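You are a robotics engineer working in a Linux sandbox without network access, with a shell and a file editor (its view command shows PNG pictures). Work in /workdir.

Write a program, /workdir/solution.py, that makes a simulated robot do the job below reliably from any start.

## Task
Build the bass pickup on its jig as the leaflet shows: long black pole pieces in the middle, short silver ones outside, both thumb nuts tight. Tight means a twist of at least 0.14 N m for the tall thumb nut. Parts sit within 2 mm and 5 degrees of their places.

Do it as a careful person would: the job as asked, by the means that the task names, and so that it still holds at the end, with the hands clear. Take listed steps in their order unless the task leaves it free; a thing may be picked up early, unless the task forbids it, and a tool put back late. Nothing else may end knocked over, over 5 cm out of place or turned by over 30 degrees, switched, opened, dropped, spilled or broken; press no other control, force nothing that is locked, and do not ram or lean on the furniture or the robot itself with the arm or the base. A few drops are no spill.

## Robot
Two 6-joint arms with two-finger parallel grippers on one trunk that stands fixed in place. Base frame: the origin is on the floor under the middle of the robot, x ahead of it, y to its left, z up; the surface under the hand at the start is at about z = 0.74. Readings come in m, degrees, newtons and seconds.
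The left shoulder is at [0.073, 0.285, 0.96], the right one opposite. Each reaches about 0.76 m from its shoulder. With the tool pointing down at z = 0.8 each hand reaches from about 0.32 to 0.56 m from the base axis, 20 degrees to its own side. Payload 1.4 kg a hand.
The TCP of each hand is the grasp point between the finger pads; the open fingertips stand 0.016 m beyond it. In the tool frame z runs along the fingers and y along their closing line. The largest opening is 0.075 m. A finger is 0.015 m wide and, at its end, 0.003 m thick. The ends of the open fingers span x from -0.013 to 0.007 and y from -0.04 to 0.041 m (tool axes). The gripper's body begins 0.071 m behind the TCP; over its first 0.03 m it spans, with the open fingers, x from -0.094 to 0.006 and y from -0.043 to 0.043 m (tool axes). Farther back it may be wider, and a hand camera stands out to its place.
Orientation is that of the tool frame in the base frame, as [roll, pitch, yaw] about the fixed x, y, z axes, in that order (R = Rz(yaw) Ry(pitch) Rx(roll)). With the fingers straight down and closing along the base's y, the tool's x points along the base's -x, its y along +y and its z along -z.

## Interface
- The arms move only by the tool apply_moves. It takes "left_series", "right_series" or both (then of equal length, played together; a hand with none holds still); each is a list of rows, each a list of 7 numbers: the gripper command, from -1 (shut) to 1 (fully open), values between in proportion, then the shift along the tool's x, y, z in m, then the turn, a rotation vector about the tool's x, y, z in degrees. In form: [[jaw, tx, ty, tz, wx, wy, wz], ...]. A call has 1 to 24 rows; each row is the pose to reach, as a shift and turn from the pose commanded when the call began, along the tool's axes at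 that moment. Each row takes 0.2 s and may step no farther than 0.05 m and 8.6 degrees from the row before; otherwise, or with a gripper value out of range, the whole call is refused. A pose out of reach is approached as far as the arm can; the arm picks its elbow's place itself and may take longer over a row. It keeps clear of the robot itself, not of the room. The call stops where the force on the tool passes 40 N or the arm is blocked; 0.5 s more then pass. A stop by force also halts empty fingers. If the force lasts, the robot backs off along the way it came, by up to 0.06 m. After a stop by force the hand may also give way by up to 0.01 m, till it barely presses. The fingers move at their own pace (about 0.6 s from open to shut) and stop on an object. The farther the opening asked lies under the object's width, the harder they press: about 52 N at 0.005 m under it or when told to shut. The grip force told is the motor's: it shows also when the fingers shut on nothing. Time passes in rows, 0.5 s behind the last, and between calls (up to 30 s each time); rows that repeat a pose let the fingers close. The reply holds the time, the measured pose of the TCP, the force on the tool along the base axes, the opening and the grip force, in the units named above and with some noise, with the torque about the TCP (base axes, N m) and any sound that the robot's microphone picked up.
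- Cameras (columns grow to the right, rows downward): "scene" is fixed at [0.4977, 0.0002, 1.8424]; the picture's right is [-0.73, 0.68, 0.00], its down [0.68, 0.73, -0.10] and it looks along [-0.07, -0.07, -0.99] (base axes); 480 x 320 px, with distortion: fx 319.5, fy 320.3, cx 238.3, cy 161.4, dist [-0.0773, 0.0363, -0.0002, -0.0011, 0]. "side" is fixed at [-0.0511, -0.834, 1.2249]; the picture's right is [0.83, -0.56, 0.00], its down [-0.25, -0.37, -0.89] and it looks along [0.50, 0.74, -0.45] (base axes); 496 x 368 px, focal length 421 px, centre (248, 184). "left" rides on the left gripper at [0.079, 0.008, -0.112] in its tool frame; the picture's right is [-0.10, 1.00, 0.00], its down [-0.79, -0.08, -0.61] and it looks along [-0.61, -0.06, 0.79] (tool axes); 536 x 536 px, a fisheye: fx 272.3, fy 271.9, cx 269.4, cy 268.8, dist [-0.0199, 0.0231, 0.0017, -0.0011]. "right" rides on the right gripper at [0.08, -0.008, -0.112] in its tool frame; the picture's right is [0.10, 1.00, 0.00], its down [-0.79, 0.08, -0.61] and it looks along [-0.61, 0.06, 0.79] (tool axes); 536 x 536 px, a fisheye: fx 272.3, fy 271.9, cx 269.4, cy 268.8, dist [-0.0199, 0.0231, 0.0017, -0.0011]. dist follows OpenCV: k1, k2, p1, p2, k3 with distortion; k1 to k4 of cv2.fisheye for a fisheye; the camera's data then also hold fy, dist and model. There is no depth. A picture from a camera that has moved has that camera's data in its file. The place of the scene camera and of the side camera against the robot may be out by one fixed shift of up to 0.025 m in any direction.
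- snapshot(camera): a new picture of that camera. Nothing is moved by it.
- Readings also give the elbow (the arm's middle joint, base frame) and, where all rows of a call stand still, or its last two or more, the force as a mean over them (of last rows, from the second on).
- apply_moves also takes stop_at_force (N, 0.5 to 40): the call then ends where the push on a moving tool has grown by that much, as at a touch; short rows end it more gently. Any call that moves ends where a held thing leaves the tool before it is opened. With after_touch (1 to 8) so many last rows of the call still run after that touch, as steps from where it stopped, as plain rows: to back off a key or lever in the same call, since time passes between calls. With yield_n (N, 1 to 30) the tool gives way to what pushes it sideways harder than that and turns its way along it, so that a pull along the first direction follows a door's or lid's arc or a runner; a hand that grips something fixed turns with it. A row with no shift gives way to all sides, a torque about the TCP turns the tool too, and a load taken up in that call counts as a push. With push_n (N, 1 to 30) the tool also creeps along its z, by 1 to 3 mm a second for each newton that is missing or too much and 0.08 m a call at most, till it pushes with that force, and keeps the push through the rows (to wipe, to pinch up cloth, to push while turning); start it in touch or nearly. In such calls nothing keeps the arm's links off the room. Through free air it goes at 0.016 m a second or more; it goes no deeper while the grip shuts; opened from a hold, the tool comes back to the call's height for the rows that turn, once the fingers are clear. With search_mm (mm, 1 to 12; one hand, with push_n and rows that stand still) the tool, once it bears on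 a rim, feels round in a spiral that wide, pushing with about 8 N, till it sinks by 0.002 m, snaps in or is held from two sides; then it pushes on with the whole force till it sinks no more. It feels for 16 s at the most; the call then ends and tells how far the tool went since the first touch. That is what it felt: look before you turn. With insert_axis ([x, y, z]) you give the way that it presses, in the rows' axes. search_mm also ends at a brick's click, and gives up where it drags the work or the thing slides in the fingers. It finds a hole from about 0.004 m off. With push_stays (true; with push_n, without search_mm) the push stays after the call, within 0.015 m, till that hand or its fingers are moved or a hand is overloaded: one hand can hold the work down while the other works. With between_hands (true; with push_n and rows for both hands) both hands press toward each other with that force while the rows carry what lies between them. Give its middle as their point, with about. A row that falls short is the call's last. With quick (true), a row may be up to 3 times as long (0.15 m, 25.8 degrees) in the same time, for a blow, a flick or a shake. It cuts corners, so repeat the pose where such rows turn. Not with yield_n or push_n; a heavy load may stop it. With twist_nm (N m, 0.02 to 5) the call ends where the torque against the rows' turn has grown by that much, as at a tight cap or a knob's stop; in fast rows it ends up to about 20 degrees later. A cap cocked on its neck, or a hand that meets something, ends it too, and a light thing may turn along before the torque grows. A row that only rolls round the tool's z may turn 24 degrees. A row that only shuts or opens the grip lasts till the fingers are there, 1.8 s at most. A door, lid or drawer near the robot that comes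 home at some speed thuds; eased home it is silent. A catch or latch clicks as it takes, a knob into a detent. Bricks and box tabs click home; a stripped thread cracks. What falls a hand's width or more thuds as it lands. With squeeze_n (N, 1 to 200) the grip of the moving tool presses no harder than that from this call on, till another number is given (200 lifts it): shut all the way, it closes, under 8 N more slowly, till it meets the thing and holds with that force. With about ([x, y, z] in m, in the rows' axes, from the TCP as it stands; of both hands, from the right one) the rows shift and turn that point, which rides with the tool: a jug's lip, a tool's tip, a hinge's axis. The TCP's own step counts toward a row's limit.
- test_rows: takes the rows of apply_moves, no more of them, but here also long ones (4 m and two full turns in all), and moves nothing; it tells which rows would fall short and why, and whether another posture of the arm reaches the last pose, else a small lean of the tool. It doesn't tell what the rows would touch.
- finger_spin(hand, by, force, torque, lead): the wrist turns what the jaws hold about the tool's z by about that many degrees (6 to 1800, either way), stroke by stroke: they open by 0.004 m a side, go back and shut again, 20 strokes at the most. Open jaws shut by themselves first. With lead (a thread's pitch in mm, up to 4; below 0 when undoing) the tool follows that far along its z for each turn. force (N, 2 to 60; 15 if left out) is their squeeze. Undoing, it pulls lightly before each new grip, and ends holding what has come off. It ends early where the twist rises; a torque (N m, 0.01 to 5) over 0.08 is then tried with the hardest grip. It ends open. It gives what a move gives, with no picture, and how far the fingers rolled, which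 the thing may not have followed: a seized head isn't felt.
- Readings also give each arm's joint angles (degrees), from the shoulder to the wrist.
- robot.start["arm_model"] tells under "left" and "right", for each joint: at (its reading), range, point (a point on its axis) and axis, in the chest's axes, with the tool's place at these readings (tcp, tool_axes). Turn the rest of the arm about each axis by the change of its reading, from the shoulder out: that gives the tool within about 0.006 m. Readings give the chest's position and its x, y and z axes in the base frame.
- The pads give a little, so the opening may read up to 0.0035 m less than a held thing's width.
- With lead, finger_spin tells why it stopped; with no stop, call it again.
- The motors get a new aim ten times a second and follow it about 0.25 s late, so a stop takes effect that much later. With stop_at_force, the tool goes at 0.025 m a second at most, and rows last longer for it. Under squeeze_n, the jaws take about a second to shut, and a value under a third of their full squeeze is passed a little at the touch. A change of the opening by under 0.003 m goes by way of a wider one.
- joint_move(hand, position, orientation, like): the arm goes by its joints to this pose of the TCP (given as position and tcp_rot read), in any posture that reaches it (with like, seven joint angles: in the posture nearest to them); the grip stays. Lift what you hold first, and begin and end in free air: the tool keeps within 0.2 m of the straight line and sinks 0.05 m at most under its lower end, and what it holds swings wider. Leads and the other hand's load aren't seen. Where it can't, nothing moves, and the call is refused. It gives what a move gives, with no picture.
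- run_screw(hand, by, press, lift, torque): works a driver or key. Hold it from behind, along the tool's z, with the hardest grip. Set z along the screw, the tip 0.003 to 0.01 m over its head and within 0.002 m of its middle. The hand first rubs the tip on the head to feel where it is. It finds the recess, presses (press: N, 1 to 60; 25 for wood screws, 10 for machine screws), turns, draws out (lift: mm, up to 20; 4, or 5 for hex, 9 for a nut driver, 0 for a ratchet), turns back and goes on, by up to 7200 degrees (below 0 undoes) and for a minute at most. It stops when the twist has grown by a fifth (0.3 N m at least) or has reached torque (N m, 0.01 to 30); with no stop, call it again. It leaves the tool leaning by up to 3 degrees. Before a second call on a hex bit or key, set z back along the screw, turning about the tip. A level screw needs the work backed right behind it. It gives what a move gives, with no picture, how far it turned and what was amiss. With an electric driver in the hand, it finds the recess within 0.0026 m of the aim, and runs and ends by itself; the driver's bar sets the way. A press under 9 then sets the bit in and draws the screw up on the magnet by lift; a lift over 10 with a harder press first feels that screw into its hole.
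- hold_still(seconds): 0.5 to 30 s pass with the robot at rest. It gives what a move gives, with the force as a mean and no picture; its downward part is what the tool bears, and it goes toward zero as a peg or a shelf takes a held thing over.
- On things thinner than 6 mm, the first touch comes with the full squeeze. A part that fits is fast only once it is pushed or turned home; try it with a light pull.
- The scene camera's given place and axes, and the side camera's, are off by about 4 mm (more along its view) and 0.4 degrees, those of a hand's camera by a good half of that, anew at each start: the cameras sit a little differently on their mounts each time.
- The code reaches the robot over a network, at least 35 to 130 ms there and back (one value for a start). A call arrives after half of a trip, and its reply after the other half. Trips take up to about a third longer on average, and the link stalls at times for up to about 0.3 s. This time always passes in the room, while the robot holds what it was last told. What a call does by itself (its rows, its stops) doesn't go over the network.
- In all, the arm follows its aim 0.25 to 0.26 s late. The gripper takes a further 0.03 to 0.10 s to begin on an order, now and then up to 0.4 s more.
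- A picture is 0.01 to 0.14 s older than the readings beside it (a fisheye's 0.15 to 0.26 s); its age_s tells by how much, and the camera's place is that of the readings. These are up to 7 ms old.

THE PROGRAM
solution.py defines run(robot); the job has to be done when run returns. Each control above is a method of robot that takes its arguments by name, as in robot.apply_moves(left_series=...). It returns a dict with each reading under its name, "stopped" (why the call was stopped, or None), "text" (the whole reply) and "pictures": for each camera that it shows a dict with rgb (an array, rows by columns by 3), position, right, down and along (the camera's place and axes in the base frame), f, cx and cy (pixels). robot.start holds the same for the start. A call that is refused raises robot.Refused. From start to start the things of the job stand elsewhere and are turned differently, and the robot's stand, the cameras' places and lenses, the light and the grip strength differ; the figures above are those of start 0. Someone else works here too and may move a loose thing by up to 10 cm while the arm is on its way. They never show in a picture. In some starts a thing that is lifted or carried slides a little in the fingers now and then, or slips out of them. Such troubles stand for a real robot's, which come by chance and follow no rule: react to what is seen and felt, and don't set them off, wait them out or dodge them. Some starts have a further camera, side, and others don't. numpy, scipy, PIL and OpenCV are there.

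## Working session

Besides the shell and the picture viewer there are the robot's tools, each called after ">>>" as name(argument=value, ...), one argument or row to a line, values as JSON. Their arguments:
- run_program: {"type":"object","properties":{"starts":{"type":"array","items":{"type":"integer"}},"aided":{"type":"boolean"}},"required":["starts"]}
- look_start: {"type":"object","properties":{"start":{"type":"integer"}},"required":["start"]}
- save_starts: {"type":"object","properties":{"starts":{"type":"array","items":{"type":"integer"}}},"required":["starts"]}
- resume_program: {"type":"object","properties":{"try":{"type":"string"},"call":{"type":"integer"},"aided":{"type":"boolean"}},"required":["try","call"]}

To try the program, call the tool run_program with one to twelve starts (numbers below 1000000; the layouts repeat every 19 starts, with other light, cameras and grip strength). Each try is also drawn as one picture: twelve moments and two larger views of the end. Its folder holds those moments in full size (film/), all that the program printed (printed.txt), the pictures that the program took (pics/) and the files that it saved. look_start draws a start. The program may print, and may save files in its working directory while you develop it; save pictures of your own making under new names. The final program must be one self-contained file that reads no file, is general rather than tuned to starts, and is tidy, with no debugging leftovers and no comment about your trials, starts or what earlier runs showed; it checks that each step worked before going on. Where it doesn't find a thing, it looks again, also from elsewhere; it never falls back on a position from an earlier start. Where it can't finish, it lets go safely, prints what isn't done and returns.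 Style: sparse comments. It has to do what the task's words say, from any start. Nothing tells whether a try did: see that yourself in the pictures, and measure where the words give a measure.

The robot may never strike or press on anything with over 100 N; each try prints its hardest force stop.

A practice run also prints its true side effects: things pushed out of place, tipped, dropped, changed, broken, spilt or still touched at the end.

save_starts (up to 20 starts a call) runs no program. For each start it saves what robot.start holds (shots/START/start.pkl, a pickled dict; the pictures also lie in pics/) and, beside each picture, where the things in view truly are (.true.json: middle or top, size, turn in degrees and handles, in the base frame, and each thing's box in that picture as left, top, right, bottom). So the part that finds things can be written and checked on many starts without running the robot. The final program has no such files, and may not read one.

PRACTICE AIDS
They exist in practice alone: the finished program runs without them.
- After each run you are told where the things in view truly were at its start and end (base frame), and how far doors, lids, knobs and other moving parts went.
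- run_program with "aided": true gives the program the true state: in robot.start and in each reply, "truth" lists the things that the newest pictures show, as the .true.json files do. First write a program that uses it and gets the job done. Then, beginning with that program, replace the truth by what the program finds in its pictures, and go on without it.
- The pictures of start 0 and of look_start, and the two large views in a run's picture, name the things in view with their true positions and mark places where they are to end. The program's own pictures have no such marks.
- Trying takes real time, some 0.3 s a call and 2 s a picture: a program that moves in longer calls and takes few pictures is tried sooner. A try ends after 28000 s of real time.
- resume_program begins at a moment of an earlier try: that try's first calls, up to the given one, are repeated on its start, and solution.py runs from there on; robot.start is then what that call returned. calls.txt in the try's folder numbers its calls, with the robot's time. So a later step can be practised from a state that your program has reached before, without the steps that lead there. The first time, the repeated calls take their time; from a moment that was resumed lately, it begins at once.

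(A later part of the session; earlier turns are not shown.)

```bash
cd /workdir; cat src/g_find.py src/h_job.py
```

```text
# ---------------------------------------------------------------- finding things

BENCH = (0.17, 0.80, -0.62, 0.68)
BEHIND = (0.62, 0.90, -0.5, 0.5)
GRID = (np.mgrid[:90, :90][::-1].reshape(2, -1).T + 0.5) / 90
SLID = spread(4, 0.2, 0.2, 5)
TIPPED = spread(4, 7, 9, 5)
LEANING = ("plate", "bar", "coil", "shell")

# How many there are, the least quality of a find, and bounds on its brightness and warmth against the table's.
Looks = collections.namedtuple("Looks", "count least bright warm")
ANY = (-9, 9)
LOOKS = {"tray": Looks(1, 0.42, (-1.2, -0.15), (0.08, 9)),
         "rack": Looks(1, 0.42, (-1.2, -0.15), (0.08, 9)),
         "shell": Looks(1, 0.5, (-0.55, 9), (-0.15, 0.55)),
         "plate": Looks(1, 0.46, ANY, ANY),
         "coil": Looks(2, 0.46, (-9, -0.3), (-0.2, 0.4)),
         "spacer": Looks(2, 0.44, (-0.15, 9), (0.0, 0.65)),
         "nut": Looks(2, 0.45, ANY, (0.15, 9)),
         "bar": Looks(1, 0.45, (-0.8, -0.1), (-0.15, 0.1)),
         "long pole": Looks(4, 0.47, (-9, -0.4), (-9, 0.25)),
         "short pole": Looks(4, 0.33, (-0.4, 9), (-9, 0.2))}
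HOLDERS = {"spacer": "tray", "long pole": "rack", "short pole": "rack"}


def level_cov(T, xy, z, tilt, yaw):
    """A spread along the room's axes, for a frame that may lie on its side."""
    A = np.kron(np.eye(2), T[:3, :3].T)
    return A @ spread(xy, z, tilt, yaw) @ A.T


def around(point, radius):
    return point[0] - radius, point[0] + radius, point[1] - radius, point[1] + radius


def clear_part(view):
    """A mask of the picture without the hand."""
    rows, cols = view.rgb.shape[:2]
    uv = GRID * (cols, rows)
    jaws, T = view.screens[0]
    hidden = jaws.blocks(apply(inv(T), view.rays(uv) * 0.3), inv(T)[:3, 3], 2 * MM)
    mask = (view.within(uv, 8) & ~hidden).reshape(90, 90).astype(np.float32)
    return cv2.resize(cv2.erode(mask, np.ones((2, 2))), (cols, rows))


def clearness(view, shape, T):
    """How well the picture shows a shape at T."""
    seen = inv(view.camera().T) @ T
    eye = inv(seen)[:3, 3]
    share = len(Outline(view, shape, seen, view.screens).p) / max(1, len(shape.edges(eye)[0]))
    steep = (view.camera().T[2, 3] - T[2, 3]) / norm(eye)
    return (share > (0.2 if shape.radius > 0.2 else 0.45)) * share * steep * (0.25 / max(norm(eye), 0.2)) ** 2


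class Finder:
    """Looks for things in a set of pictures."""

    def __init__(self, world, views):
        self.world, self.views, self.doubts = world, views, []
        self.masks = [clear_part(view) for view in views]
        for thing in world.things:
            self.explain(thing)

    def explain(self, thing):
        """The edges of a known thing count for no other."""
        for view, mask in zip(self.views, self.masks):
            T = inv(view.camera().T) @ thing.T
            if thing.kind == "leaflet":
                rays = apply(inv(T), view.rays(GRID * mask.shape[::-1]) * 0.8)
                clear = ~thing.shape.blocks(rays, inv(T)[:3, 3], 6 * MM)
                mask *= cv2.resize(clear.reshape(90, 90).astype(np.float32), mask.shape[::-1]) ** 2
            for u, v in view.lens(apply(T, Outline(view, thing.shape, T).p)):
                cv2.circle(mask, (int(u + 0.5), int(v + 0.5)), 2, 0, -1)

    def weights(self, shape, T):
        return np.array([clearness(view, shape, T) for view in self.views])

    def settle(self, kind, pose, cov):
        """Adds a thing near the pose and fits it to the best pictures. Gives it and its mean quality."""
        thing = self.world.add(kind, pose, cov)
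        weights = self.weights(thing.shape, thing.T)
        order = [k for k in np.argsort(-weights)[:4] if weights[k] > max(0.05, 0.15 * weights.max())]
        quality = [self.world.observe(self.views[k], thing) for k in order]
        return thing, np.dot(quality, weights[order]) / (weights[order].sum() + 0.05)

    def rate(self, kind, pose, cov):
        with self.world.supposing():
            thing, quality = self.settle(kind, pose, cov)
            taken = any(overlap(thing, other) for other in self.world.things if other is not thing)
            if not pose.H.any():
                quality *= min(1.0, 1.4 - 1.2 * self.borrowed(thing))
            quality *= 0.85 ** sum(kind == k and norm(thing.centre - p) < 0.008 for k, p in self.world.refuted)
            rests = apply(thing.T, thing.shape.rims[:, :3])[:, 2].min() > TABLE - 0.005 and abs(
                tilt_of(thing.T) - tilt_of(pose.T)) < 32
            return quality * (not taken and rests and self.coloured(thing)), kind, pose, cov

    def borrowed(self, thing):
        """The share of its edges that lie on those of known things."""
        weights, shares = self.weights(thing.shape, thing.T), []
        order = np.argsort(-weights)[:3]
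        for k in order:
            view, T = self.views[k], inv(self.views[k].camera().T) @ thing.T
            uv = view.lens(apply(T, Outline(view, thing.shape, T, view.screens).p))
            shares.append((view.sample(uv[None], self.masks[k], cv2.INTER_LINEAR) < 0.3).mean() if len(uv) else 0.0)
        return np.dot(shares, weights[order]) / (weights[order].sum() + 1e-6)

    def coloured(self, thing):
        return all(low < value < high for value, (low, high) in zip(self.colour(thing), LOOKS[thing.kind][2:]))

    def colour(self, thing):
        """The brightness of its top against the table's, and how much warmer it is."""
        slab = max(thing.shape.slabs, key=lambda s: s.half.prod() * (s.z1 + 0.01))
        xy = slab.at + slab.half * np.array(list(itertools.product((-0.5, -0.2, 0.2, 0.5), repeat=2)))
        points = apply(thing.T, np.c_[xy, np.full(len(xy), slab.z1)]) if tilt_of(thing.T) < 45 else apply(
            thing.T, np.c_[xy / 2, np.linspace(0.2, 0.8, len(xy)) * slab.z1])
        a = np.linspace(0, 2 * np.pi, 40)
        ring = np.vstack([np.c_[thing.centre[:2] + (thing.shape.radius + r) * np.c_[np.cos(a), np.sin(a)], 0 * a + TABLE]
                          for r in (0.02, 0.05, 0.09)])
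        found, weights = [], self.weights(thing.shape, thing.T)
        for k in np.argsort(-weights)[:3]:
            view = self.views[k]
            own, table = (view.lens(apply(inv(view.camera().T), p))[None] for p in (points, ring))
            own, table = np.median(view.sample(own)[0], 0), view.sample(table)[0][view.sample(table, self.masks[k])[0] > 0.5]
            if weights[k] > 0.05 and len(table) > 9:
                table = table[np.argsort(np.ptp(table, axis=1) / (table.mean(1) + 1) - table.mean(1) / 500)[:len(table) // 2]]
                ratio = np.log((own.clip(0) + 8) / (np.median(table, 0) + 8))
                found.append((ratio.mean(), ratio[0] - ratio[2]))
        return np.median(found, 0) if found else np.zeros(2)

    def accept(self, options):
        quality, kind, *best = max(options, key=lambda option: option[0], default=(0, "nut"))
        if quality > LOOKS[kind].least:
            thing, _ = self.settle(kind, *best)
            self.explain(thing)
            for holder in self.world.all(HOLDERS.get(kind)):
                if holder.shape.slabs[0].distance(apply(inv(holder.T), thing.centre)[:2], holes=False) < 0:
                    thing.put(thing.pose, 0.0, holder)
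            trace("  found", thing, quality, *self.colour(thing))
            return thing

    def missing(self, kind):
        return LOOKS[kind].count - len(self.world.all(kind))

    def search(self, kind, box, lift=0):
        """Looks in the box for things that rest on the table, or about so many mm over it."""
        options, least = [], LOOKS[kind].least
        for template in TEMPLATES[kind]:
            for _, T in template.spots(self.views, self.masks, box, self.missing(kind) + 3, lift=lift):
                options.append(self.rate(kind, known(T), level_cov(T, 5, 5, 12, 5) if lift else level_cov(T, 3, 0.2, 0.2, 3)))
                if kind in LEANING and options[-1][0] < 0.6 and not lift:
                    leaning = self.rate(kind, known(raised(T, 7)), spread(6, 7, 12, 5))
                    options[-1] = leaning if leaning[0] > options[-1][0] + 0.06 else options[-1]
                if sum(option[0] > least + 0.12 for option in options) >= self.missing(kind):
                    break
        while self.missing(kind) and self.accept(options):
            options = [self.rate(*option[1:]) if option[0] > least else option for option in options if self.missing(kind)]
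        self.doubts += [(quality, kind, pose.T[:3, 3]) for quality, kind, pose, _ in options if quality > 0.2]

    def brighter(self, T, inside, outside):
        """How surely the points inside are whiter than those outside."""
        total = count = 0
        for view, mask in zip(self.views, self.masks):
            uv = view.lens(apply(inv(view.camera().T) @ T, np.stack([inside, outside])))
            weight = (view.sample(uv, mask, cv2.INTER_LINEAR) * view.within(uv)).prod(0)
            white = np.log(view.sample(uv, how=cv2.INTER_LINEAR).min(-1) + 8)
            total, count = total + np.tanh((white[0] - white[1]) / 0.15) @ weight, count + weight.sum()
        return total / (count + 10)

    def search_leaflet(self):
        """Its foot gives a line, and its white margins the place along that."""
        ends = [np.array([(end * x, y, 0) for y in range(-130, 131, 10)]) * MM for end in (1, -1) for x in (205, 216)]
        options = []
        for _, T in TEMPLATES["leaflet"][0].spots(self.views, self.masks, BEHIND, 3):
            with self.world.supposing():
                T = self.settle("leaflet", known(T), level_cov(T, 20, 1, 1, 3))[0].T
            options += [T @ place(x) for x in range(-200, 201, 5)]
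        T = max(options, key=lambda T: self.brighter(T, *ends[:2]) + self.brighter(T, *ends[2:]))
        self.explain(self.world.add("leaflet", known(T), spread(3, 3, 1, 1)))

    def search_holders(self):
        for rack, hole in itertools.product(self.world.all("rack"), RACK_HOLES):
            self.accept([self.rate(kind, rack.pose @ place(*hole, 5), spread(0.5, 0.2, 1, 0.1))
                         for kind in ("long pole", "short pole") if self.missing(kind)])
        for tray, x in itertools.product(self.world.all("tray"), (32.5, -32.5)):
            if self.missing("spacer"):
                self.accept([self.rate("spacer", tray.pose @ place(x, 63.6, 14), spread(1.5, 0.3, 0.5, 2))])

    def search_all(self, box=BENCH):
        for kind in LOOKS:
            if kind in ("spacer", "long pole", "short pole"):
                self.search_holders()
            if self.missing(kind):
                self.search(kind, box)


def overlap(a, b):
    """Whether the first thing lies where the second is."""
    high = a.shape.high
    p = apply(inv(b.T) @ a.T, np.array([(x, 0, z) for x in (-0.6, 0, 0.6) for z in (0.3, 0.7)]) * high)
    holes = b.kind == "rack"
    inside = [(s.distance(p[:, :2], holes) < 0) & (p[:, 2] > s.z0) & (p[:, 2] < s.z1) for s in b.shape.slabs]
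    return np.any(inside, 0).mean() > 0.4


# ---------------------------------------------------------------- getting about and looking

# Where the left hand's camera looks at first: the spot (None for the jig), yaw, pitch and distance.
TOUR = [(None, -85, 0, 0.24), (None, 25, 0, 0.25), ((0.64, 0.22), 0, 15, 0.30), ((0.55, 0.5), 30, 0, 0.31),
        ((0.30, 0.36), 20, -20, 0.32), ((0.29, 0.1), -50, -20, 0.31)]
JIG_AREA = (0.33, 0.67, -0.22, 0.27)
SWEEP = [np.array([x, y * sign, TABLE]) for x, sign in ((0.29, 1), (0.47, -1), (0.65, 1)) for y in np.arange(-0.51, 0.52, 0.17)]


class Failure(Exception):
    """The job can't be finished."""


def bearing(arm, point):
    d = point - shoulder(arm.side)
    return np.arctan2(d[1], d[0]) / DEG


class Bench:
    def __init__(self, robot):
        self.robot, self.world = robot, World()
        self.arms = [Arm(robot, self.world, name) for name in SIDE]
        self.jig, self.doubts, self.emptied = None, [], []

    def over(self, arm, T, height=TRAVEL):
        """A frame above T that the arm reaches, clear of the leaflet."""
        T = shifted(T, UP * max(0, height - T[2, 3]))
        inward = unit((shoulder(arm.side) - T[:3, 3]) * [1, 1, 0])
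        nearer = (shifted(T, inward * step) for step in np.arange(0, 0.12, 0.005))
        return next((U for U in nearer if arm.margin(U) > 1 and self.before_leaflet(U)), T)

    def before_leaflet(self, T):
        return all(leaflet.shape.clearance(apply(inv(leaflet.T) @ T, OPEN_HAND)).min() > 0.025
                   for leaflet in self.world.all("leaflet"))

    def travel(self, arm, T, opening=None):
        """Up, across and down to T, once the other hand is out of the way."""
        for other in self.arms:
            if other is not arm and norm(other.T[:3, 3] - self.rest(other)[:3, 3]) > 0.05:
                self.park(other)
        self.cross(arm, T, opening)

    def cross(self, arm, T, opening=None):
        def high(U):
            hanging = apply(U @ arm.held.local, arm.held.shape.rims[::20, :3]) if arm.held else np.zeros((0, 3))
            lowest = np.vstack([apply(U, OPEN_HAND), hanging])[:, 2].min()
            return self.over(arm, U, max(TRAVEL, U[2, 3] + TABLE + 0.08 - lowest))

        start, end = high(arm.T), high(T)
        between = [arm.base @ forward(arm.side, q)[0] for q in np.linspace(arm.ideal(start), arm.ideal(end), 8)[1:-1]]
        arm.go(start, *map(high, between), end, T, opening=opening, free=True)

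    def rest(self, arm):
        return frame((0.2, -0.5 * arm.side, 0.95), downward(-50 * arm.side))

    def park(self, arm):
        self.cross(arm, self.rest(arm))

    def aimed(self, arm, point, yaw, pitch, distance, off=0.4):
        """The tool's frame that has the point in the free part of its camera's picture."""
        R = downward(yaw, pitch)
        return frame(point - R @ (arm.mount.local[:3, 3] + distance * np.array([-np.sin(off), 0, np.cos(off)])), R)

    def view_from(self, arm, spot, yaw, pitch, distance):
        for lean in range(pitch, 60, 3):
            T = self.aimed(arm, np.array([*spot[:2], TABLE]), yaw, lean, distance)
            if arm.margin(T) > 6:
                break
        return self.visit(arm, T)

    def visit(self, arm, T):
        """A picture from T, or from as near to it as the hand gets."""
        with contextlib.suppress(Mishap):
            self.travel(arm, T, opening=0.075)
        return arm.view()

    def views_of(self, point, distance, count=2):
        """The steepest pictures of the point that the hands can take, each from another side."""
        options, views, rays = [], [], []
        for arm, swing, pitch, off, more in itertools.product(
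                self.arms, range(-100, 101, 25), range(-20, 61, 10), (0.1, 0.35), (0, 0.04, 0.1)):
            T = self.aimed(arm, point, bearing(arm, point) + swing, pitch, distance + more, off)
            if T[2, 3] > TRAVEL - 0.02 and arm.margin(T) > 6:
                ray = unit(apply(T, arm.mount.local[:3, 3]) - point)
                options.append((2 * (1 - ray[2]) + 5 * more + 0.1 * arm.shunned(T), ray, arm, T))
        for _ in range(count):
            options.sort(key=lambda o: o[0] + sum(2 * max(0, 0.45 - norm(o[1] - ray)) for ray in rays)
                         + np.abs(o[2].ideal(o[3]) - o[2].q).max() / 600)
            for _, ray, arm, T in itertools.islice((o for o in options if self.before_leaflet(o[3])), 1):
                views.append(self.world.keep(self.with_jig(self.visit(arm, T))))
                rays.append(ray)
        return views

    def with_jig(self, view):
        if clearness(view, self.jig.shape, self.jig.T) > 0.12:
            self.world.observe(view, self.jig, least=0.45)
        return view

    def find_jig(self, arm):
        for yaw, distance in ((25, 0.36), (60, 0.33), (0, 0.33)):
            view = self.view_from(arm, (0.47, -0.05 * arm.side), yaw * arm.side, 0, distance)
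            for _, T in TEMPLATES["jig"][0].spots([view], [clear_part(view)], JIG_AREA, 2, 1.5):
                jig = self.jig or self.world.add("jig", known(T), spread(40, 0.3, 0.05, 8))
                if self.world.observe(view, jig, least=0.45, guess=inv(view.camera().T) @ T) > 0.45:
                    self.jig = jig
                    return view
                if not self.jig:
                    self.world.forget(jig)
        raise Failure("the jig is not to be seen")

    def survey(self):
        for arm in self.arms:
            arm.find_mount(arm.view(self.robot.start["pictures"][arm.name]))
        for arm in self.arms[::-1]:
            self.park(arm)
            if not arm.mounted:
                arm.find_mount(arm.view())
        views = []
        for arm in self.arms:
            views.append(self.world.keep(self.find_jig(arm)))
            for spot, yaw, pitch, distance in TOUR:
                spot = np.array(spot) * [1, -arm.side] if spot else self.jig.centre
                views.append(self.world.keep(self.with_jig(self.view_from(arm, spot, -yaw * arm.side, pitch, distance))))
        finder = Finder(self.world, views)
        finder.search_leaflet()
        finder.search_all()
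        self.doubts = sorted(finder.doubts, key=lambda doubt: -doubt[0])
        for kind in LOOKS:
            for point in self.likely(kind)[:2]:
                if finder.missing(kind):
                    self.search_at(point, kind)

    def likely(self, kind):
        """Places where a part that is missing may be."""
        holders = [holder.centre for holder in self.world.all(HOLDERS.get(kind))]
        return holders + [point for _, doubted, point in self.doubts if doubted == kind]

    def search_at(self, point, kind):
        self.doubts = [doubt for doubt in self.doubts if doubt[1] != kind or norm(doubt[2] - point) > 0.05]
        before = list(self.world.things)
        finder = Finder(self.world, self.views_of(np.array([*point[:2], TABLE + 0.01]), 0.22))
        finder.search_all(around(point, 0.135))
        on_jig = point[2] > TABLE + 0.02 and norm((point - self.jig.centre)[:2]) < 0.15
        for lift in [10] * (kind in LEANING) + [21, 30, 41] * int(on_jig):
            if finder.missing(kind):
                finder.search(kind, around(self.jig.centre, 0.09) if lift > 20 else around(point, 0.135), lift)
        for thing in self.world.things:
            thing.fresh = thing.fresh or thing not in before

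    def loose(self, kind):
        return [thing for thing in self.world.all(kind) if not thing.seat]

    def find(self, kind):
        """The loose parts of a kind; looks until there is one."""
        lost = [point for quality, doubted, point in self.doubts if doubted == kind and quality >= 1]
        places = lost + self.emptied[:1] * (not lost) + self.likely(kind)[:5]
        start = places[0] if places else self.jig.centre
        for point in places + sorted(SWEEP, key=lambda p: norm(p - start)):
            if self.loose(kind):
                break
            self.search_at(point, kind)
        if not self.loose(kind):
            raise Failure("no " + kind + " is to be found")
        return self.loose(kind)

    def lose(self, thing, point):
        """The thing is not where it was thought to be, but may be near the point."""
        self.doubts = [(1.0, t.kind, point) for t in self.world.things if thing in (t, t.parent)] + self.doubts
        self.world.forget(thing)
```

```bash
cd /workdir; cat src/i_job.py
```

```text
# ---------------------------------------------------------------- the job

# Where a part sits on the plate (the plate and the nuts on the jig). Then, in mm: how high over that it first meets its
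# guides, how far it sinks to be on them, under which height it may be let go, and to which it is lowered. Then how well
# it is aimed, in mm and degrees.
Seat = collections.namedtuple("Seat", "kind T entry bite free low aim twist")
SEATS = ([Seat("plate", place(z=JIG_TOP), STUD_TOP - JIG_TOP, 1.8, 4, 0, 0.55, 0.3)]
         + [Seat("spacer", place(x, 0, PLATE_TOP, 90), PIN_TOP - PLATE_TOP, 1.8, 4, 0, 0.5, 1) for x in (39.5, -39.5)]
         + [Seat("bar", place(z=PLATE_TOP), 3.4, 1.6, 1.8, 0, 0.45, 0.6)]
         + [Seat("coil", place(0, y, 7.6), PIN_TOP - 7.6, 1.8, 3, 0, 0.55, 0.5) for y in (-16, 16)]
         + [Seat("long pole", place(*p, PLATE_TOP), 18.6, 1.8, 9, 4.5, 0.6, 9) for p in INNER]
         + [Seat("short pole", place(*p, PLATE_TOP), 18.6, 1.8, 10, 6.5, 0.6, 9) for p in OUTER]
         + [Seat("shell", place(z=PLATE_TOP), 17.5, 1.8, 3, 0, 0.6, 0.35)]
         + [Seat("nut", place(*p, JIG_TOP + 5.6), STUD_TOP - JIG_TOP - 5.6, 1.8, 7.8, 5.5, 0.6, 9) for p in STUDS])
ASIDE = [(0, 0)] * 3 + [(1.2, 0), (-1.2, 0), (0, 1.2), (0, -1.2), (0, 0), (1.3, 1.3), (-1.3, -1.3), (1.3, -1.3), (-1.3, 1.3)]
SHOULDER_JOINT = np.eye(6)[1]
THREAD = 0.8
TIGHT = 0.22


class Job(Bench):

    # ---- taking and laying down

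    def look_at(self, arm, thing):
        """A picture of a loose part and of what stands near it. Gives how well the part was seen."""
        view = arm.view()
        for mark in self.world.all("jig", "tray", "rack"):
            if norm(mark.centre - thing.centre) < 0.14:
                quality = self.world.observe(view, mark, *[SLID] * (mark is not self.jig))
                if mark is thing.parent and quality < 0.25 and not thing.fresh:
                    self.lose(mark, mark.centre)
                    raise Mishap("the " + mark.kind + " is not where it was")
        slacks = [] if thing.parent and thing.kind in ROUND else [level_cov(thing.T, 4, 0.2, 0.2, 5)]
        return self.world.observe(view, thing, *slacks, *[TIPPED] * (thing.kind in LEANING), least=0.22, gain=0.1)

    def approach(self, thing, grip):
        """Brings the open fingers round the part, watching it on the way down."""
        arm, style = grip.arm, grip.hold.style
        planned, best = thing.T, 0.0 if thing.fresh else 0.5

        def tool(height):
            return raised(off_table(thing.T @ grip.hold.G)[0], height)

        def watch():
            nonlocal best
            quality = self.look_at(arm, thing)
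            if quality < 0.4 * best - 0.02:
                self.lose(thing, thing.centre)
                raise Mishap("the " + thing.kind + " is not where it was")
            if (np.abs(untwist(inv(planned) @ thing.T)) > 10 * UNITS).any():
                raise Mishap("the " + thing.kind + " has moved")
            best = quality

        self.travel(arm, self.over(arm, tool(55), 0), opening=0.075)
        watch()
        arm.line(tool(max(12, thing.shape.high[2] / MM - style.tip + 9)), opening=min(grip.opening + 0.012, 0.075))
        watch()
        across = 1.3 if grip.opening - style.width * MM > 0.008 else 0.8
        arm.settle(tool((arm.T[2, 3] - tool(0)[2, 3]) / MM), (2 * across, 2 * across, 4, 2, 2, 2), 2)
        arm.line(tool(3), speed=0.25, opening=grip.opening)
        along = 1.0 if thing.kind in ROUND or thing.kind == "plate" else 2.0
        for attempt in range(4):
            watch()
            miss = np.abs(arm.miss(tool(0))[0])
            if attempt and (miss < np.array([along, across, 0.9, 1.2, 1.2, 1.3]) * (1 + 0.35 * attempt)).all():
                break
            arm.settle(tool(0), (along, across, 0.8, 1, 1, 1))
        trace("grasp", arm.miss(tool(0))[0])

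    def pick(self, thing, grip):
        arm, hold = grip.arm, grip.hold
        thing.put(thing.pose @ grip.like, 0.0, thing.parent)
        self.approach(thing, grip)
        self.emptied.append(thing.centre)
        holder, thing.fresh = thing.parent, False
        arm.play([arm.sent] * 5, 0.0, squeeze_n=hold.style.squeeze)
        trace("width", arm.width * 1e3)
        if not self.fits(arm, hold):
            arm.grip(grip.opening)
            arm.line(raised(arm.T, 35), speed=0.3)
            self.world.refuted.append((thing.kind, thing.centre))
            self.lose(thing, thing.centre)
            raise Mishap("the fingers missed the " + thing.kind)
        self.attach(arm, thing, hold)
        arm.line(raised(arm.T, 30), speed=0.2)
        if holder:
            holder.loosen(spread(1.5, 0, 0, 1.5))
        self.check_held(arm, arm.view(), *self.slides(arm))

    @staticmethod
    def fits(arm, hold):
        return max(hold.style.width - 4.5, 0.7) < arm.width / MM < hold.style.width + 3

    def attach(self, arm, thing, hold):
        """The closing fingers have drawn the part to their middle."""
        thing.put(thing.pose, 0.0, arm)
        arm.held, arm.hold = thing, hold
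        pinch = hold.G @ frame(hold.pad)
        A = adjoint(pinch)
        thing.loosen(A @ sigmas(0.4, 2, 0.3, 2, 1, 0.1 if thing.kind in ROUND else 2) @ A.T)
        self.world.assume(arm.pose.inv() @ thing.pose @ pinch, frame(hold.pad), sigmas(99, 0.25, 99, 0.5, 99, 0.5))

    def check_held(self, arm, view, *slips):
        """Follows the part if it has slipped about the pads in one of these ways."""
        thing = arm.held
        if not self.fits(arm, arm.hold):
            raise Mishap("the " + thing.kind + " has left the fingers")
        A = adjoint(inv(thing.local) @ frame(arm.hold.pad))
        return self.world.observe(view, thing, *[A @ slip @ A.T for slip in slips], least=0.3, gain=0.13)

    @staticmethod
    def slides(arm):
        """A carried part may slide down between the pads and swing about them."""
        slip, down = sigmas(0.7, 0.1, 0.7, 0.3, 5, 0.3), arm.T[2, :3] * [1, 0, 1] * 2.5 * MM
        slip[:3, :3] += np.outer(down, down)
        return slip, slip * 6

    def release(self, arm, opening):
        thing = arm.held
        arm.grip(opening)
        thing.put(thing.pose, spread(0.5, 0.5, 0.5, 0.5))
        arm.held = None
        arm.line(raised(arm.T, 30), speed=0.3)
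        return thing

    def lay_down(self, grip, T):
        arm, thing = grip.arm, grip.arm.held
        self.travel(arm, raised(T, 30) @ inv(thing.local))
        self.check_held(arm, self.with_jig(arm.view()), *self.slides(arm))
        arm.line(raised(T, 5) @ inv(thing.local), speed=0.3)
        arm.settle(raised(T, 3) @ inv(thing.local), (3, 3, 2, 1.2, 1.2, 4))
        arm.line(raised(T, -3) @ inv(thing.local), speed=0.15)
        self.release(arm, grip.opening)
        thing.put(known(levelled(thing.T, TABLE)), spread(2.5, 0.2, 0.2, 2))
        self.look_at(arm, thing)

    # ---- setting a part in its seat

    def base(self, seat):
        return self.jig if seat.kind in ("plate", "nut") else self.world.all("plate")[0]

    def look_at_seat(self, arm, seat, *slips):
        view = arm.view()
        self.world.observe(view, self.jig)
        kinds = {"bar": "spacer", "coil": "spacer", "nut": "shell"}.get(seat.kind, "coil")
        for thing in self.world.all(kinds, "plate" if seat.kind != "nut" else None):
            if thing.seat:
                self.world.observe(view, thing)
        if arm.held:
            self.check_held(arm, view, *slips)
        return view

    def offset(self, arm, seat, goal):
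        """The held part's pose against its seat in the seat's axes, and how each joint changes that."""
        part = arm.held
        D = inv(self.base(seat).T @ goal) @ part.T
        return untwist(D) / UNITS, np.kron(np.eye(2), D[:3, :3]) @ adjoint(inv(part.local)) @ arm.J / UNITS[:, None]

    def guided(self, arm, seat, goal):
        """Whether the held part has gone onto its guides."""
        x = self.offset(arm, seat, goal)[0]
        rise = abs(x[4]) * DEG * arm.held.shape.high[0] / MM / 2
        return x[2] + rise < seat.entry - seat.bite and norm(x[:2]) < 2.8

    def aim(self, arm, seat, goal, aside):
        """Nudges the part over its seat, to where lowering the shoulder alone will bring it onto its guides."""
        tolerance = np.array([seat.aim, seat.aim, 2.4, 1.2, 0.9, seat.twist])
        for attempt in range(10):
            self.look_at_seat(arm, seat, *self.slides(arm))
            x, J = self.offset(arm, seat, goal)
            x[2] -= seat.entry
            onto = np.eye(6) - np.outer(J[:, 1], np.eye(6)[2]) / J[2, 1]
            onto[2] = np.eye(6)[2]
            miss = (np.r_[aside, 4.5, 0, 0, 0] - onto @ x) / tolerance
            trace("aim", x, miss)
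            if self.guided(arm, seat, goal) or (np.abs(miss) < 1 + np.array([1, 1, 2, 2, 2, 1]) * 0.12 * (attempt + 1)).all():
                break
            arm.nudge(arm.best_nudge(miss, onto @ J / tolerance[:, None]))

    def tap(self, arm, seat, goal):
        """Lowers the shoulder. Tells whether the part went onto its guides."""
        x, J = self.offset(arm, seat, goal)
        start = arm.q + SHOULDER_JOINT * arm.friction[0, 1]
        down = start + SHOULDER_JOINT * max(0, x[2] - seat.entry + 4) / -J[2, 1]
        arm.play([*np.linspace(start, down, 4)[1:], down, down])
        for more in (0.35, 0.7):
            if self.offset(arm, seat, goal)[0][2] > seat.entry - seat.bite - 0.8:
                arm.play([down + SHOULDER_JOINT * more] * 3)
        self.look_at_seat(arm, seat, sigmas(0.1, 0.1, 0.1, 0.1, 3, 0.1))
        trace("tap", self.offset(arm, seat, goal)[0] - np.eye(6)[2] * seat.entry, self.guided(arm, seat, goal))
        return self.guided(arm, seat, goal)

    def lower(self, arm, seat, goal):
        """Down the guides. Tells whether the part may be let go."""
        for deeper in (1.5, 4, 7):
            arm.line(self.tool_for(arm, seat, goal, seat.low - deeper), speed=0.12)
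            trace("lowered", self.offset(arm, seat, goal)[0])
            if self.offset(arm, seat, goal)[0][2] < seat.free:
                break
        if "pole" not in seat.kind:
            return True
        self.look_at_seat(arm, seat, sigmas(0.2, 0.1, 0.2, 0.1, 12, 0.1))
        x = self.offset(arm, seat, goal)[0]
        trace("down", x)
        return x[2] < seat.entry - 5 and norm(x[:2]) < 3.5 and norm(x[3:5]) < 8

    def feel_depth(self, arm, seat, goal):
        """A round part that does not sink stands on the rim, and that tells how far it is from the camera."""
        part = arm.held
        if part.kind in ROUND and abs(self.offset(arm, seat, goal)[0][2] - seat.entry) < 8:
            part.loosen(along_sight(part, inv(arm.mount.T) @ part.T, 3))
            self.world.assume((self.base(seat).pose @ goal).inv() @ part.pose, place(z=seat.entry), sigmas(99, 99, 0.5, 99, 99, 99))

    def tool_for(self, arm, seat, goal, height):
        return raised(self.base(seat).T @ goal, height) @ inv(arm.held.local)

    def insert(self, arm, seat, goal):
        self.travel(arm, self.tool_for(arm, seat, goal, seat.entry + 24))
        self.look_at_seat(arm, seat, *self.slides(arm))
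        arm.line(self.tool_for(arm, seat, goal, seat.entry + 7), speed=0.25)
        for aside in ASIDE:
            self.aim(arm, seat, goal, aside)
            if self.tap(arm, seat, goal) and self.lower(arm, seat, goal):
                return
            self.feel_depth(arm, seat, goal)
            x, J = self.offset(arm, seat, goal)
            arm.nudge(SHOULDER_JOINT * max(5, seat.entry + 5 - x[2]) / J[2, 1])
        raise Mishap("the " + seat.kind + " does not go into its seat")

    def sits(self, thing, seat, goal, views):
        """Whether the pictures show the part in its seat rather than near it."""
        base, qualities = self.base(seat), []
        for cov in (spread(0.5, 0.3, 0.2, min(seat.twist, 0.8)), spread(2.5, 4, 4, 3)):
            with self.world.supposing():
                thing.put(base.pose @ goal, cov, base)
                qualities.append(np.mean([self.world.observe(view, thing, least=0.2) for view in views]))
                moved = (apply(inv(base.T @ goal) @ thing.T, thing.shape.rims[:, :3]) - thing.shape.rims[:, :3]) / MM
        astray = np.abs(moved).max() > 2.8 and moved[:, 2].min() > -1.5
        trace("sits", thing.kind, np.array(qualities), moved.min(0), moved.max(0))
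        return qualities[0] > (max(0.25, qualities[1] - 0.12) if astray else 0.2)

    def confirm(self, arm, thing, seat, goal):
        base = self.base(seat)
        views = [self.look_at_seat(arm, seat)]
        if not self.sits(thing, seat, goal, views):
            views = self.views_of(apply(base.T @ goal, thing.shape.middle), 0.17)
            if not self.sits(thing, seat, goal, views):
                thing.put(base.pose @ goal, spread(3, 5, 6, 4))
                quality = np.mean([self.world.observe(view, thing, spread(8, 8, 15, 15), least=0.3) for view in views])
                thing.fresh = True
                if quality < 0.35:
                    self.lose(thing, thing.centre)
                raise Mishap("the " + seat.kind + " is not in its seat")
        thing.put(base.pose @ goal, spread(0.4, 0.2, 0.1, min(seat.twist, 0.8)), base)
        self.world.observe(views[-1], thing)
        thing.seat = seat

    # ---- the nuts

    def stroke_range(self, arm, seat, hold, now):
        """The yaws about now between which the hand can turn the nut."""
        yaws = now + np.arange(-150, 151, 7.5)
        tools = np.array([[raised(self.jig.T @ seat.T @ place(yaw=yaw), h) @ hold.G for yaw in yaws] for h in (0, 8)])
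        margin = arm.margin(tools).min(0)
        low = high = len(yaws) // 2
        while high - low < 18:
            ahead, behind = margin[low - 1], margin[high + 1]
            if max(ahead, behind) < 3:
                break
            low, high = (low - 1, high) if ahead > behind else (low, high + 1)
        return yaws[low], yaws[high]

    def wind(self, arm, tool, start, end, **options):
        """Turns the held nut clockwise. Gives the reason if the robot stopped."""
        yaws = np.linspace(start, end, int((start - end) / 7.5) + 2)
        rows = np.array([arm.angles(tool(yaw, -2)) for yaw in yaws])
        rate = -np.gradient(rows, yaws, axis=0)
        rows += 0.6 * arm.drag(np.sign(rate) * (np.abs(rate) > 0.02))
        stopped = arm.send([*rows[1:], rows[-1]], 0.0, **options)
        trace("wind", stopped and stopped[:60], "lag", rows[-1] - arm.q, arm.reply[arm.name + "_moment"][2], self.torque(arm), arm.width * 1e3)
        return stopped

    @staticmethod
    def torque(arm):
        """The twist that the held nut bears about its axis."""
        lever = arm.T[:3, :3] @ arm.hold.pad
        return (arm.reply[arm.name + "_moment"] - np.cross(lever, arm.reply[arm.name + "_force"]))[2]

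    def tighten(self, arm, tool, start):
        """Turns on in small steps while the twist rises. Tells whether the nut is tight."""
        felt = []
        for yaw in start - np.arange(0, 48, 3):
            if self.wind(arm, tool, yaw, yaw - 3):
                return False
            felt.append(self.torque(arm))
            if len(felt) > 2 and felt[-1] > TIGHT + 0.08 and felt[-2] > TIGHT:
                return True
            if len(felt) > 8 and max(felt[-3:]) < 0.14:
                return False
        return sorted(felt)[-4] > TIGHT

    def screw(self, arm, nut, seat, goal):
        hold, height = arm.hold, seat.entry - 3

        def tool(yaw, above=0.0):
            return raised(self.jig.T @ seat.T @ place(yaw=yaw), height + above) @ hold.G

        def heading():
            return low + wrap(yaw_of(inv(self.jig.T @ seat.T) @ arm.T @ inv(hold.G)) - low - 60) + 60

        low, high = self.stroke_range(arm, seat, hold, yaw_of(inv(seat.T) @ goal))
        trace("strokes", low, high)
        stiff, tight = False, 0
        for stroke in range(70):
            start, gripped = heading(), self.fits(arm, hold)
            if gripped and stiff:
                stiff = self.tighten(arm, tool, start)
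                tight += stiff
            elif gripped:
                stiff = bool(self.wind(arm, tool, start, min(low, start - 3), twist_nm=TIGHT))
            height = max(0.0, height - THREAD * (start - heading()) / 360)
            trace("turned", start - heading(), height, gripped, stiff, tight)
            arm.play([arm.angles(tool(heading(), 1))] * 4, 0.036)
            arm.held = None
            arm.go(*[tool(yaw, 1) for yaw in np.linspace(heading(), high, 10)[1:]])
            if stroke % 3 == 0 or stiff or not gripped:
                nut.put(self.jig.pose @ seat.T @ place(z=height), spread(0.3, 1.5 if stroke else 2.5, 0.7, 0.1), self.jig)
                quality = self.world.observe(self.look_at_seat(arm, seat), nut)
                seen = (inv(seat.T) @ nut.local)[2, 3] / MM
                height += 0.6 * (seen - height)
                trace("nut", quality, seen)
                if quality < 0.25 and (stroke == 0 or not gripped):
                    break
            if tight >= (1 if height < 2 else 2):
                arm.line(raised(arm.T, 35), speed=0.3)
                nut.seat = seat
                return
            arm.settle(tool(high, 0.0), (1.5, 1.5, 1.2, 3, 3, 9), 3)
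            arm.play([arm.sent] * 4, 0.0)
        arm.grip(0.036)
        arm.line(raised(arm.T, 35), speed=0.3)
        self.lose(nut, nut.centre)
        raise Mishap("the nut does not go down its stud")

    # ---- the whole

    def choose(self, seat):
        """A part for the seat and a way for it, with the place where it is laid down if it needs a new grip."""
        goal, options = raised(self.base(seat).T @ seat.T, seat.low), []
        planners = [(thing, Planner(self.world, self.arms, thing)) for thing in self.find(seat.kind)]
        for thing, planner in planners:
            way = planner.direct(thing.T, goal)
            if way:
                options.append((way.cost, thing, way, None))
        for thing, planner in planners:
            staged = min([option[0] for option in options] + [9]) > 4.5 and planner.staged(thing.T, goal)
            if staged:
                options.append((staged[0] + 2.5, thing, *staged[1:]))
        if not options:
            self.lose(planners[0][0], planners[0][0].centre)
            raise Mishap("no " + seat.kind + " can be taken")
        return min(options, key=lambda option: option[0])[1:]

    def advance(self, seat):
        """Brings a part into the seat, or to a better place for that."""
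        thing, way, via = self.choose(seat)
        trace("way", thing, way.take, way.put, via is not None and (via[:2, 3], yaw_of(via)))
        self.pick(thing, way.take)
        if via is not None:
            return self.lay_down(way.put, via @ way.put.like)
        arm, goal = way.put.arm, seat.T @ way.put.like
        self.insert(arm, seat, goal)
        if seat.kind == "nut":
            return self.screw(arm, thing, seat, goal)
        self.release(arm, way.put.opening)
        self.confirm(arm, thing, seat, goal)

    def recover(self):
        """Leaves both hands empty and above the things."""
        for arm in self.arms:
            if arm.held and not self.fits(arm, arm.hold):
                self.lose(arm.held, arm.T[:3, 3])
                arm.held = None
            if arm.T[2, 3] < TRAVEL - 0.02:
                arm.line(raised(arm.T, 30), speed=0.3)
            if arm.held:
                planner = Planner(self.world, [arm], arm.held)
                places, cost = planner.free_places()
                grip = Grip(0, arm, arm.hold, None, min(arm.width + 0.012, 0.075))
                places = (places[:, None] @ planner.likes).reshape(-1, 4, 4)
                cost = np.repeat(cost, len(planner.likes)) + effort(arm, places @ arm.hold.G)
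                self.lay_down(grip, places[np.argmin(cost + 3 * np.linalg.norm(places[:, :3, 3] - arm.T[:3, 3], axis=1))])

    def fill(self, seat):
        for attempt in range(12):
            try:
                self.recover()
                self.advance(seat)
            except Mishap as mishap:
                print("trying again:", mishap)
                trace("MISHAP", mishap)
                for arm in self.arms:
                    arm.troubles.append((arm.ideal(arm.T), 1))
            if any(thing.seat is seat for thing in self.world.things):
                return
        raise Failure("the " + seat.kind + " could not be put in")
```

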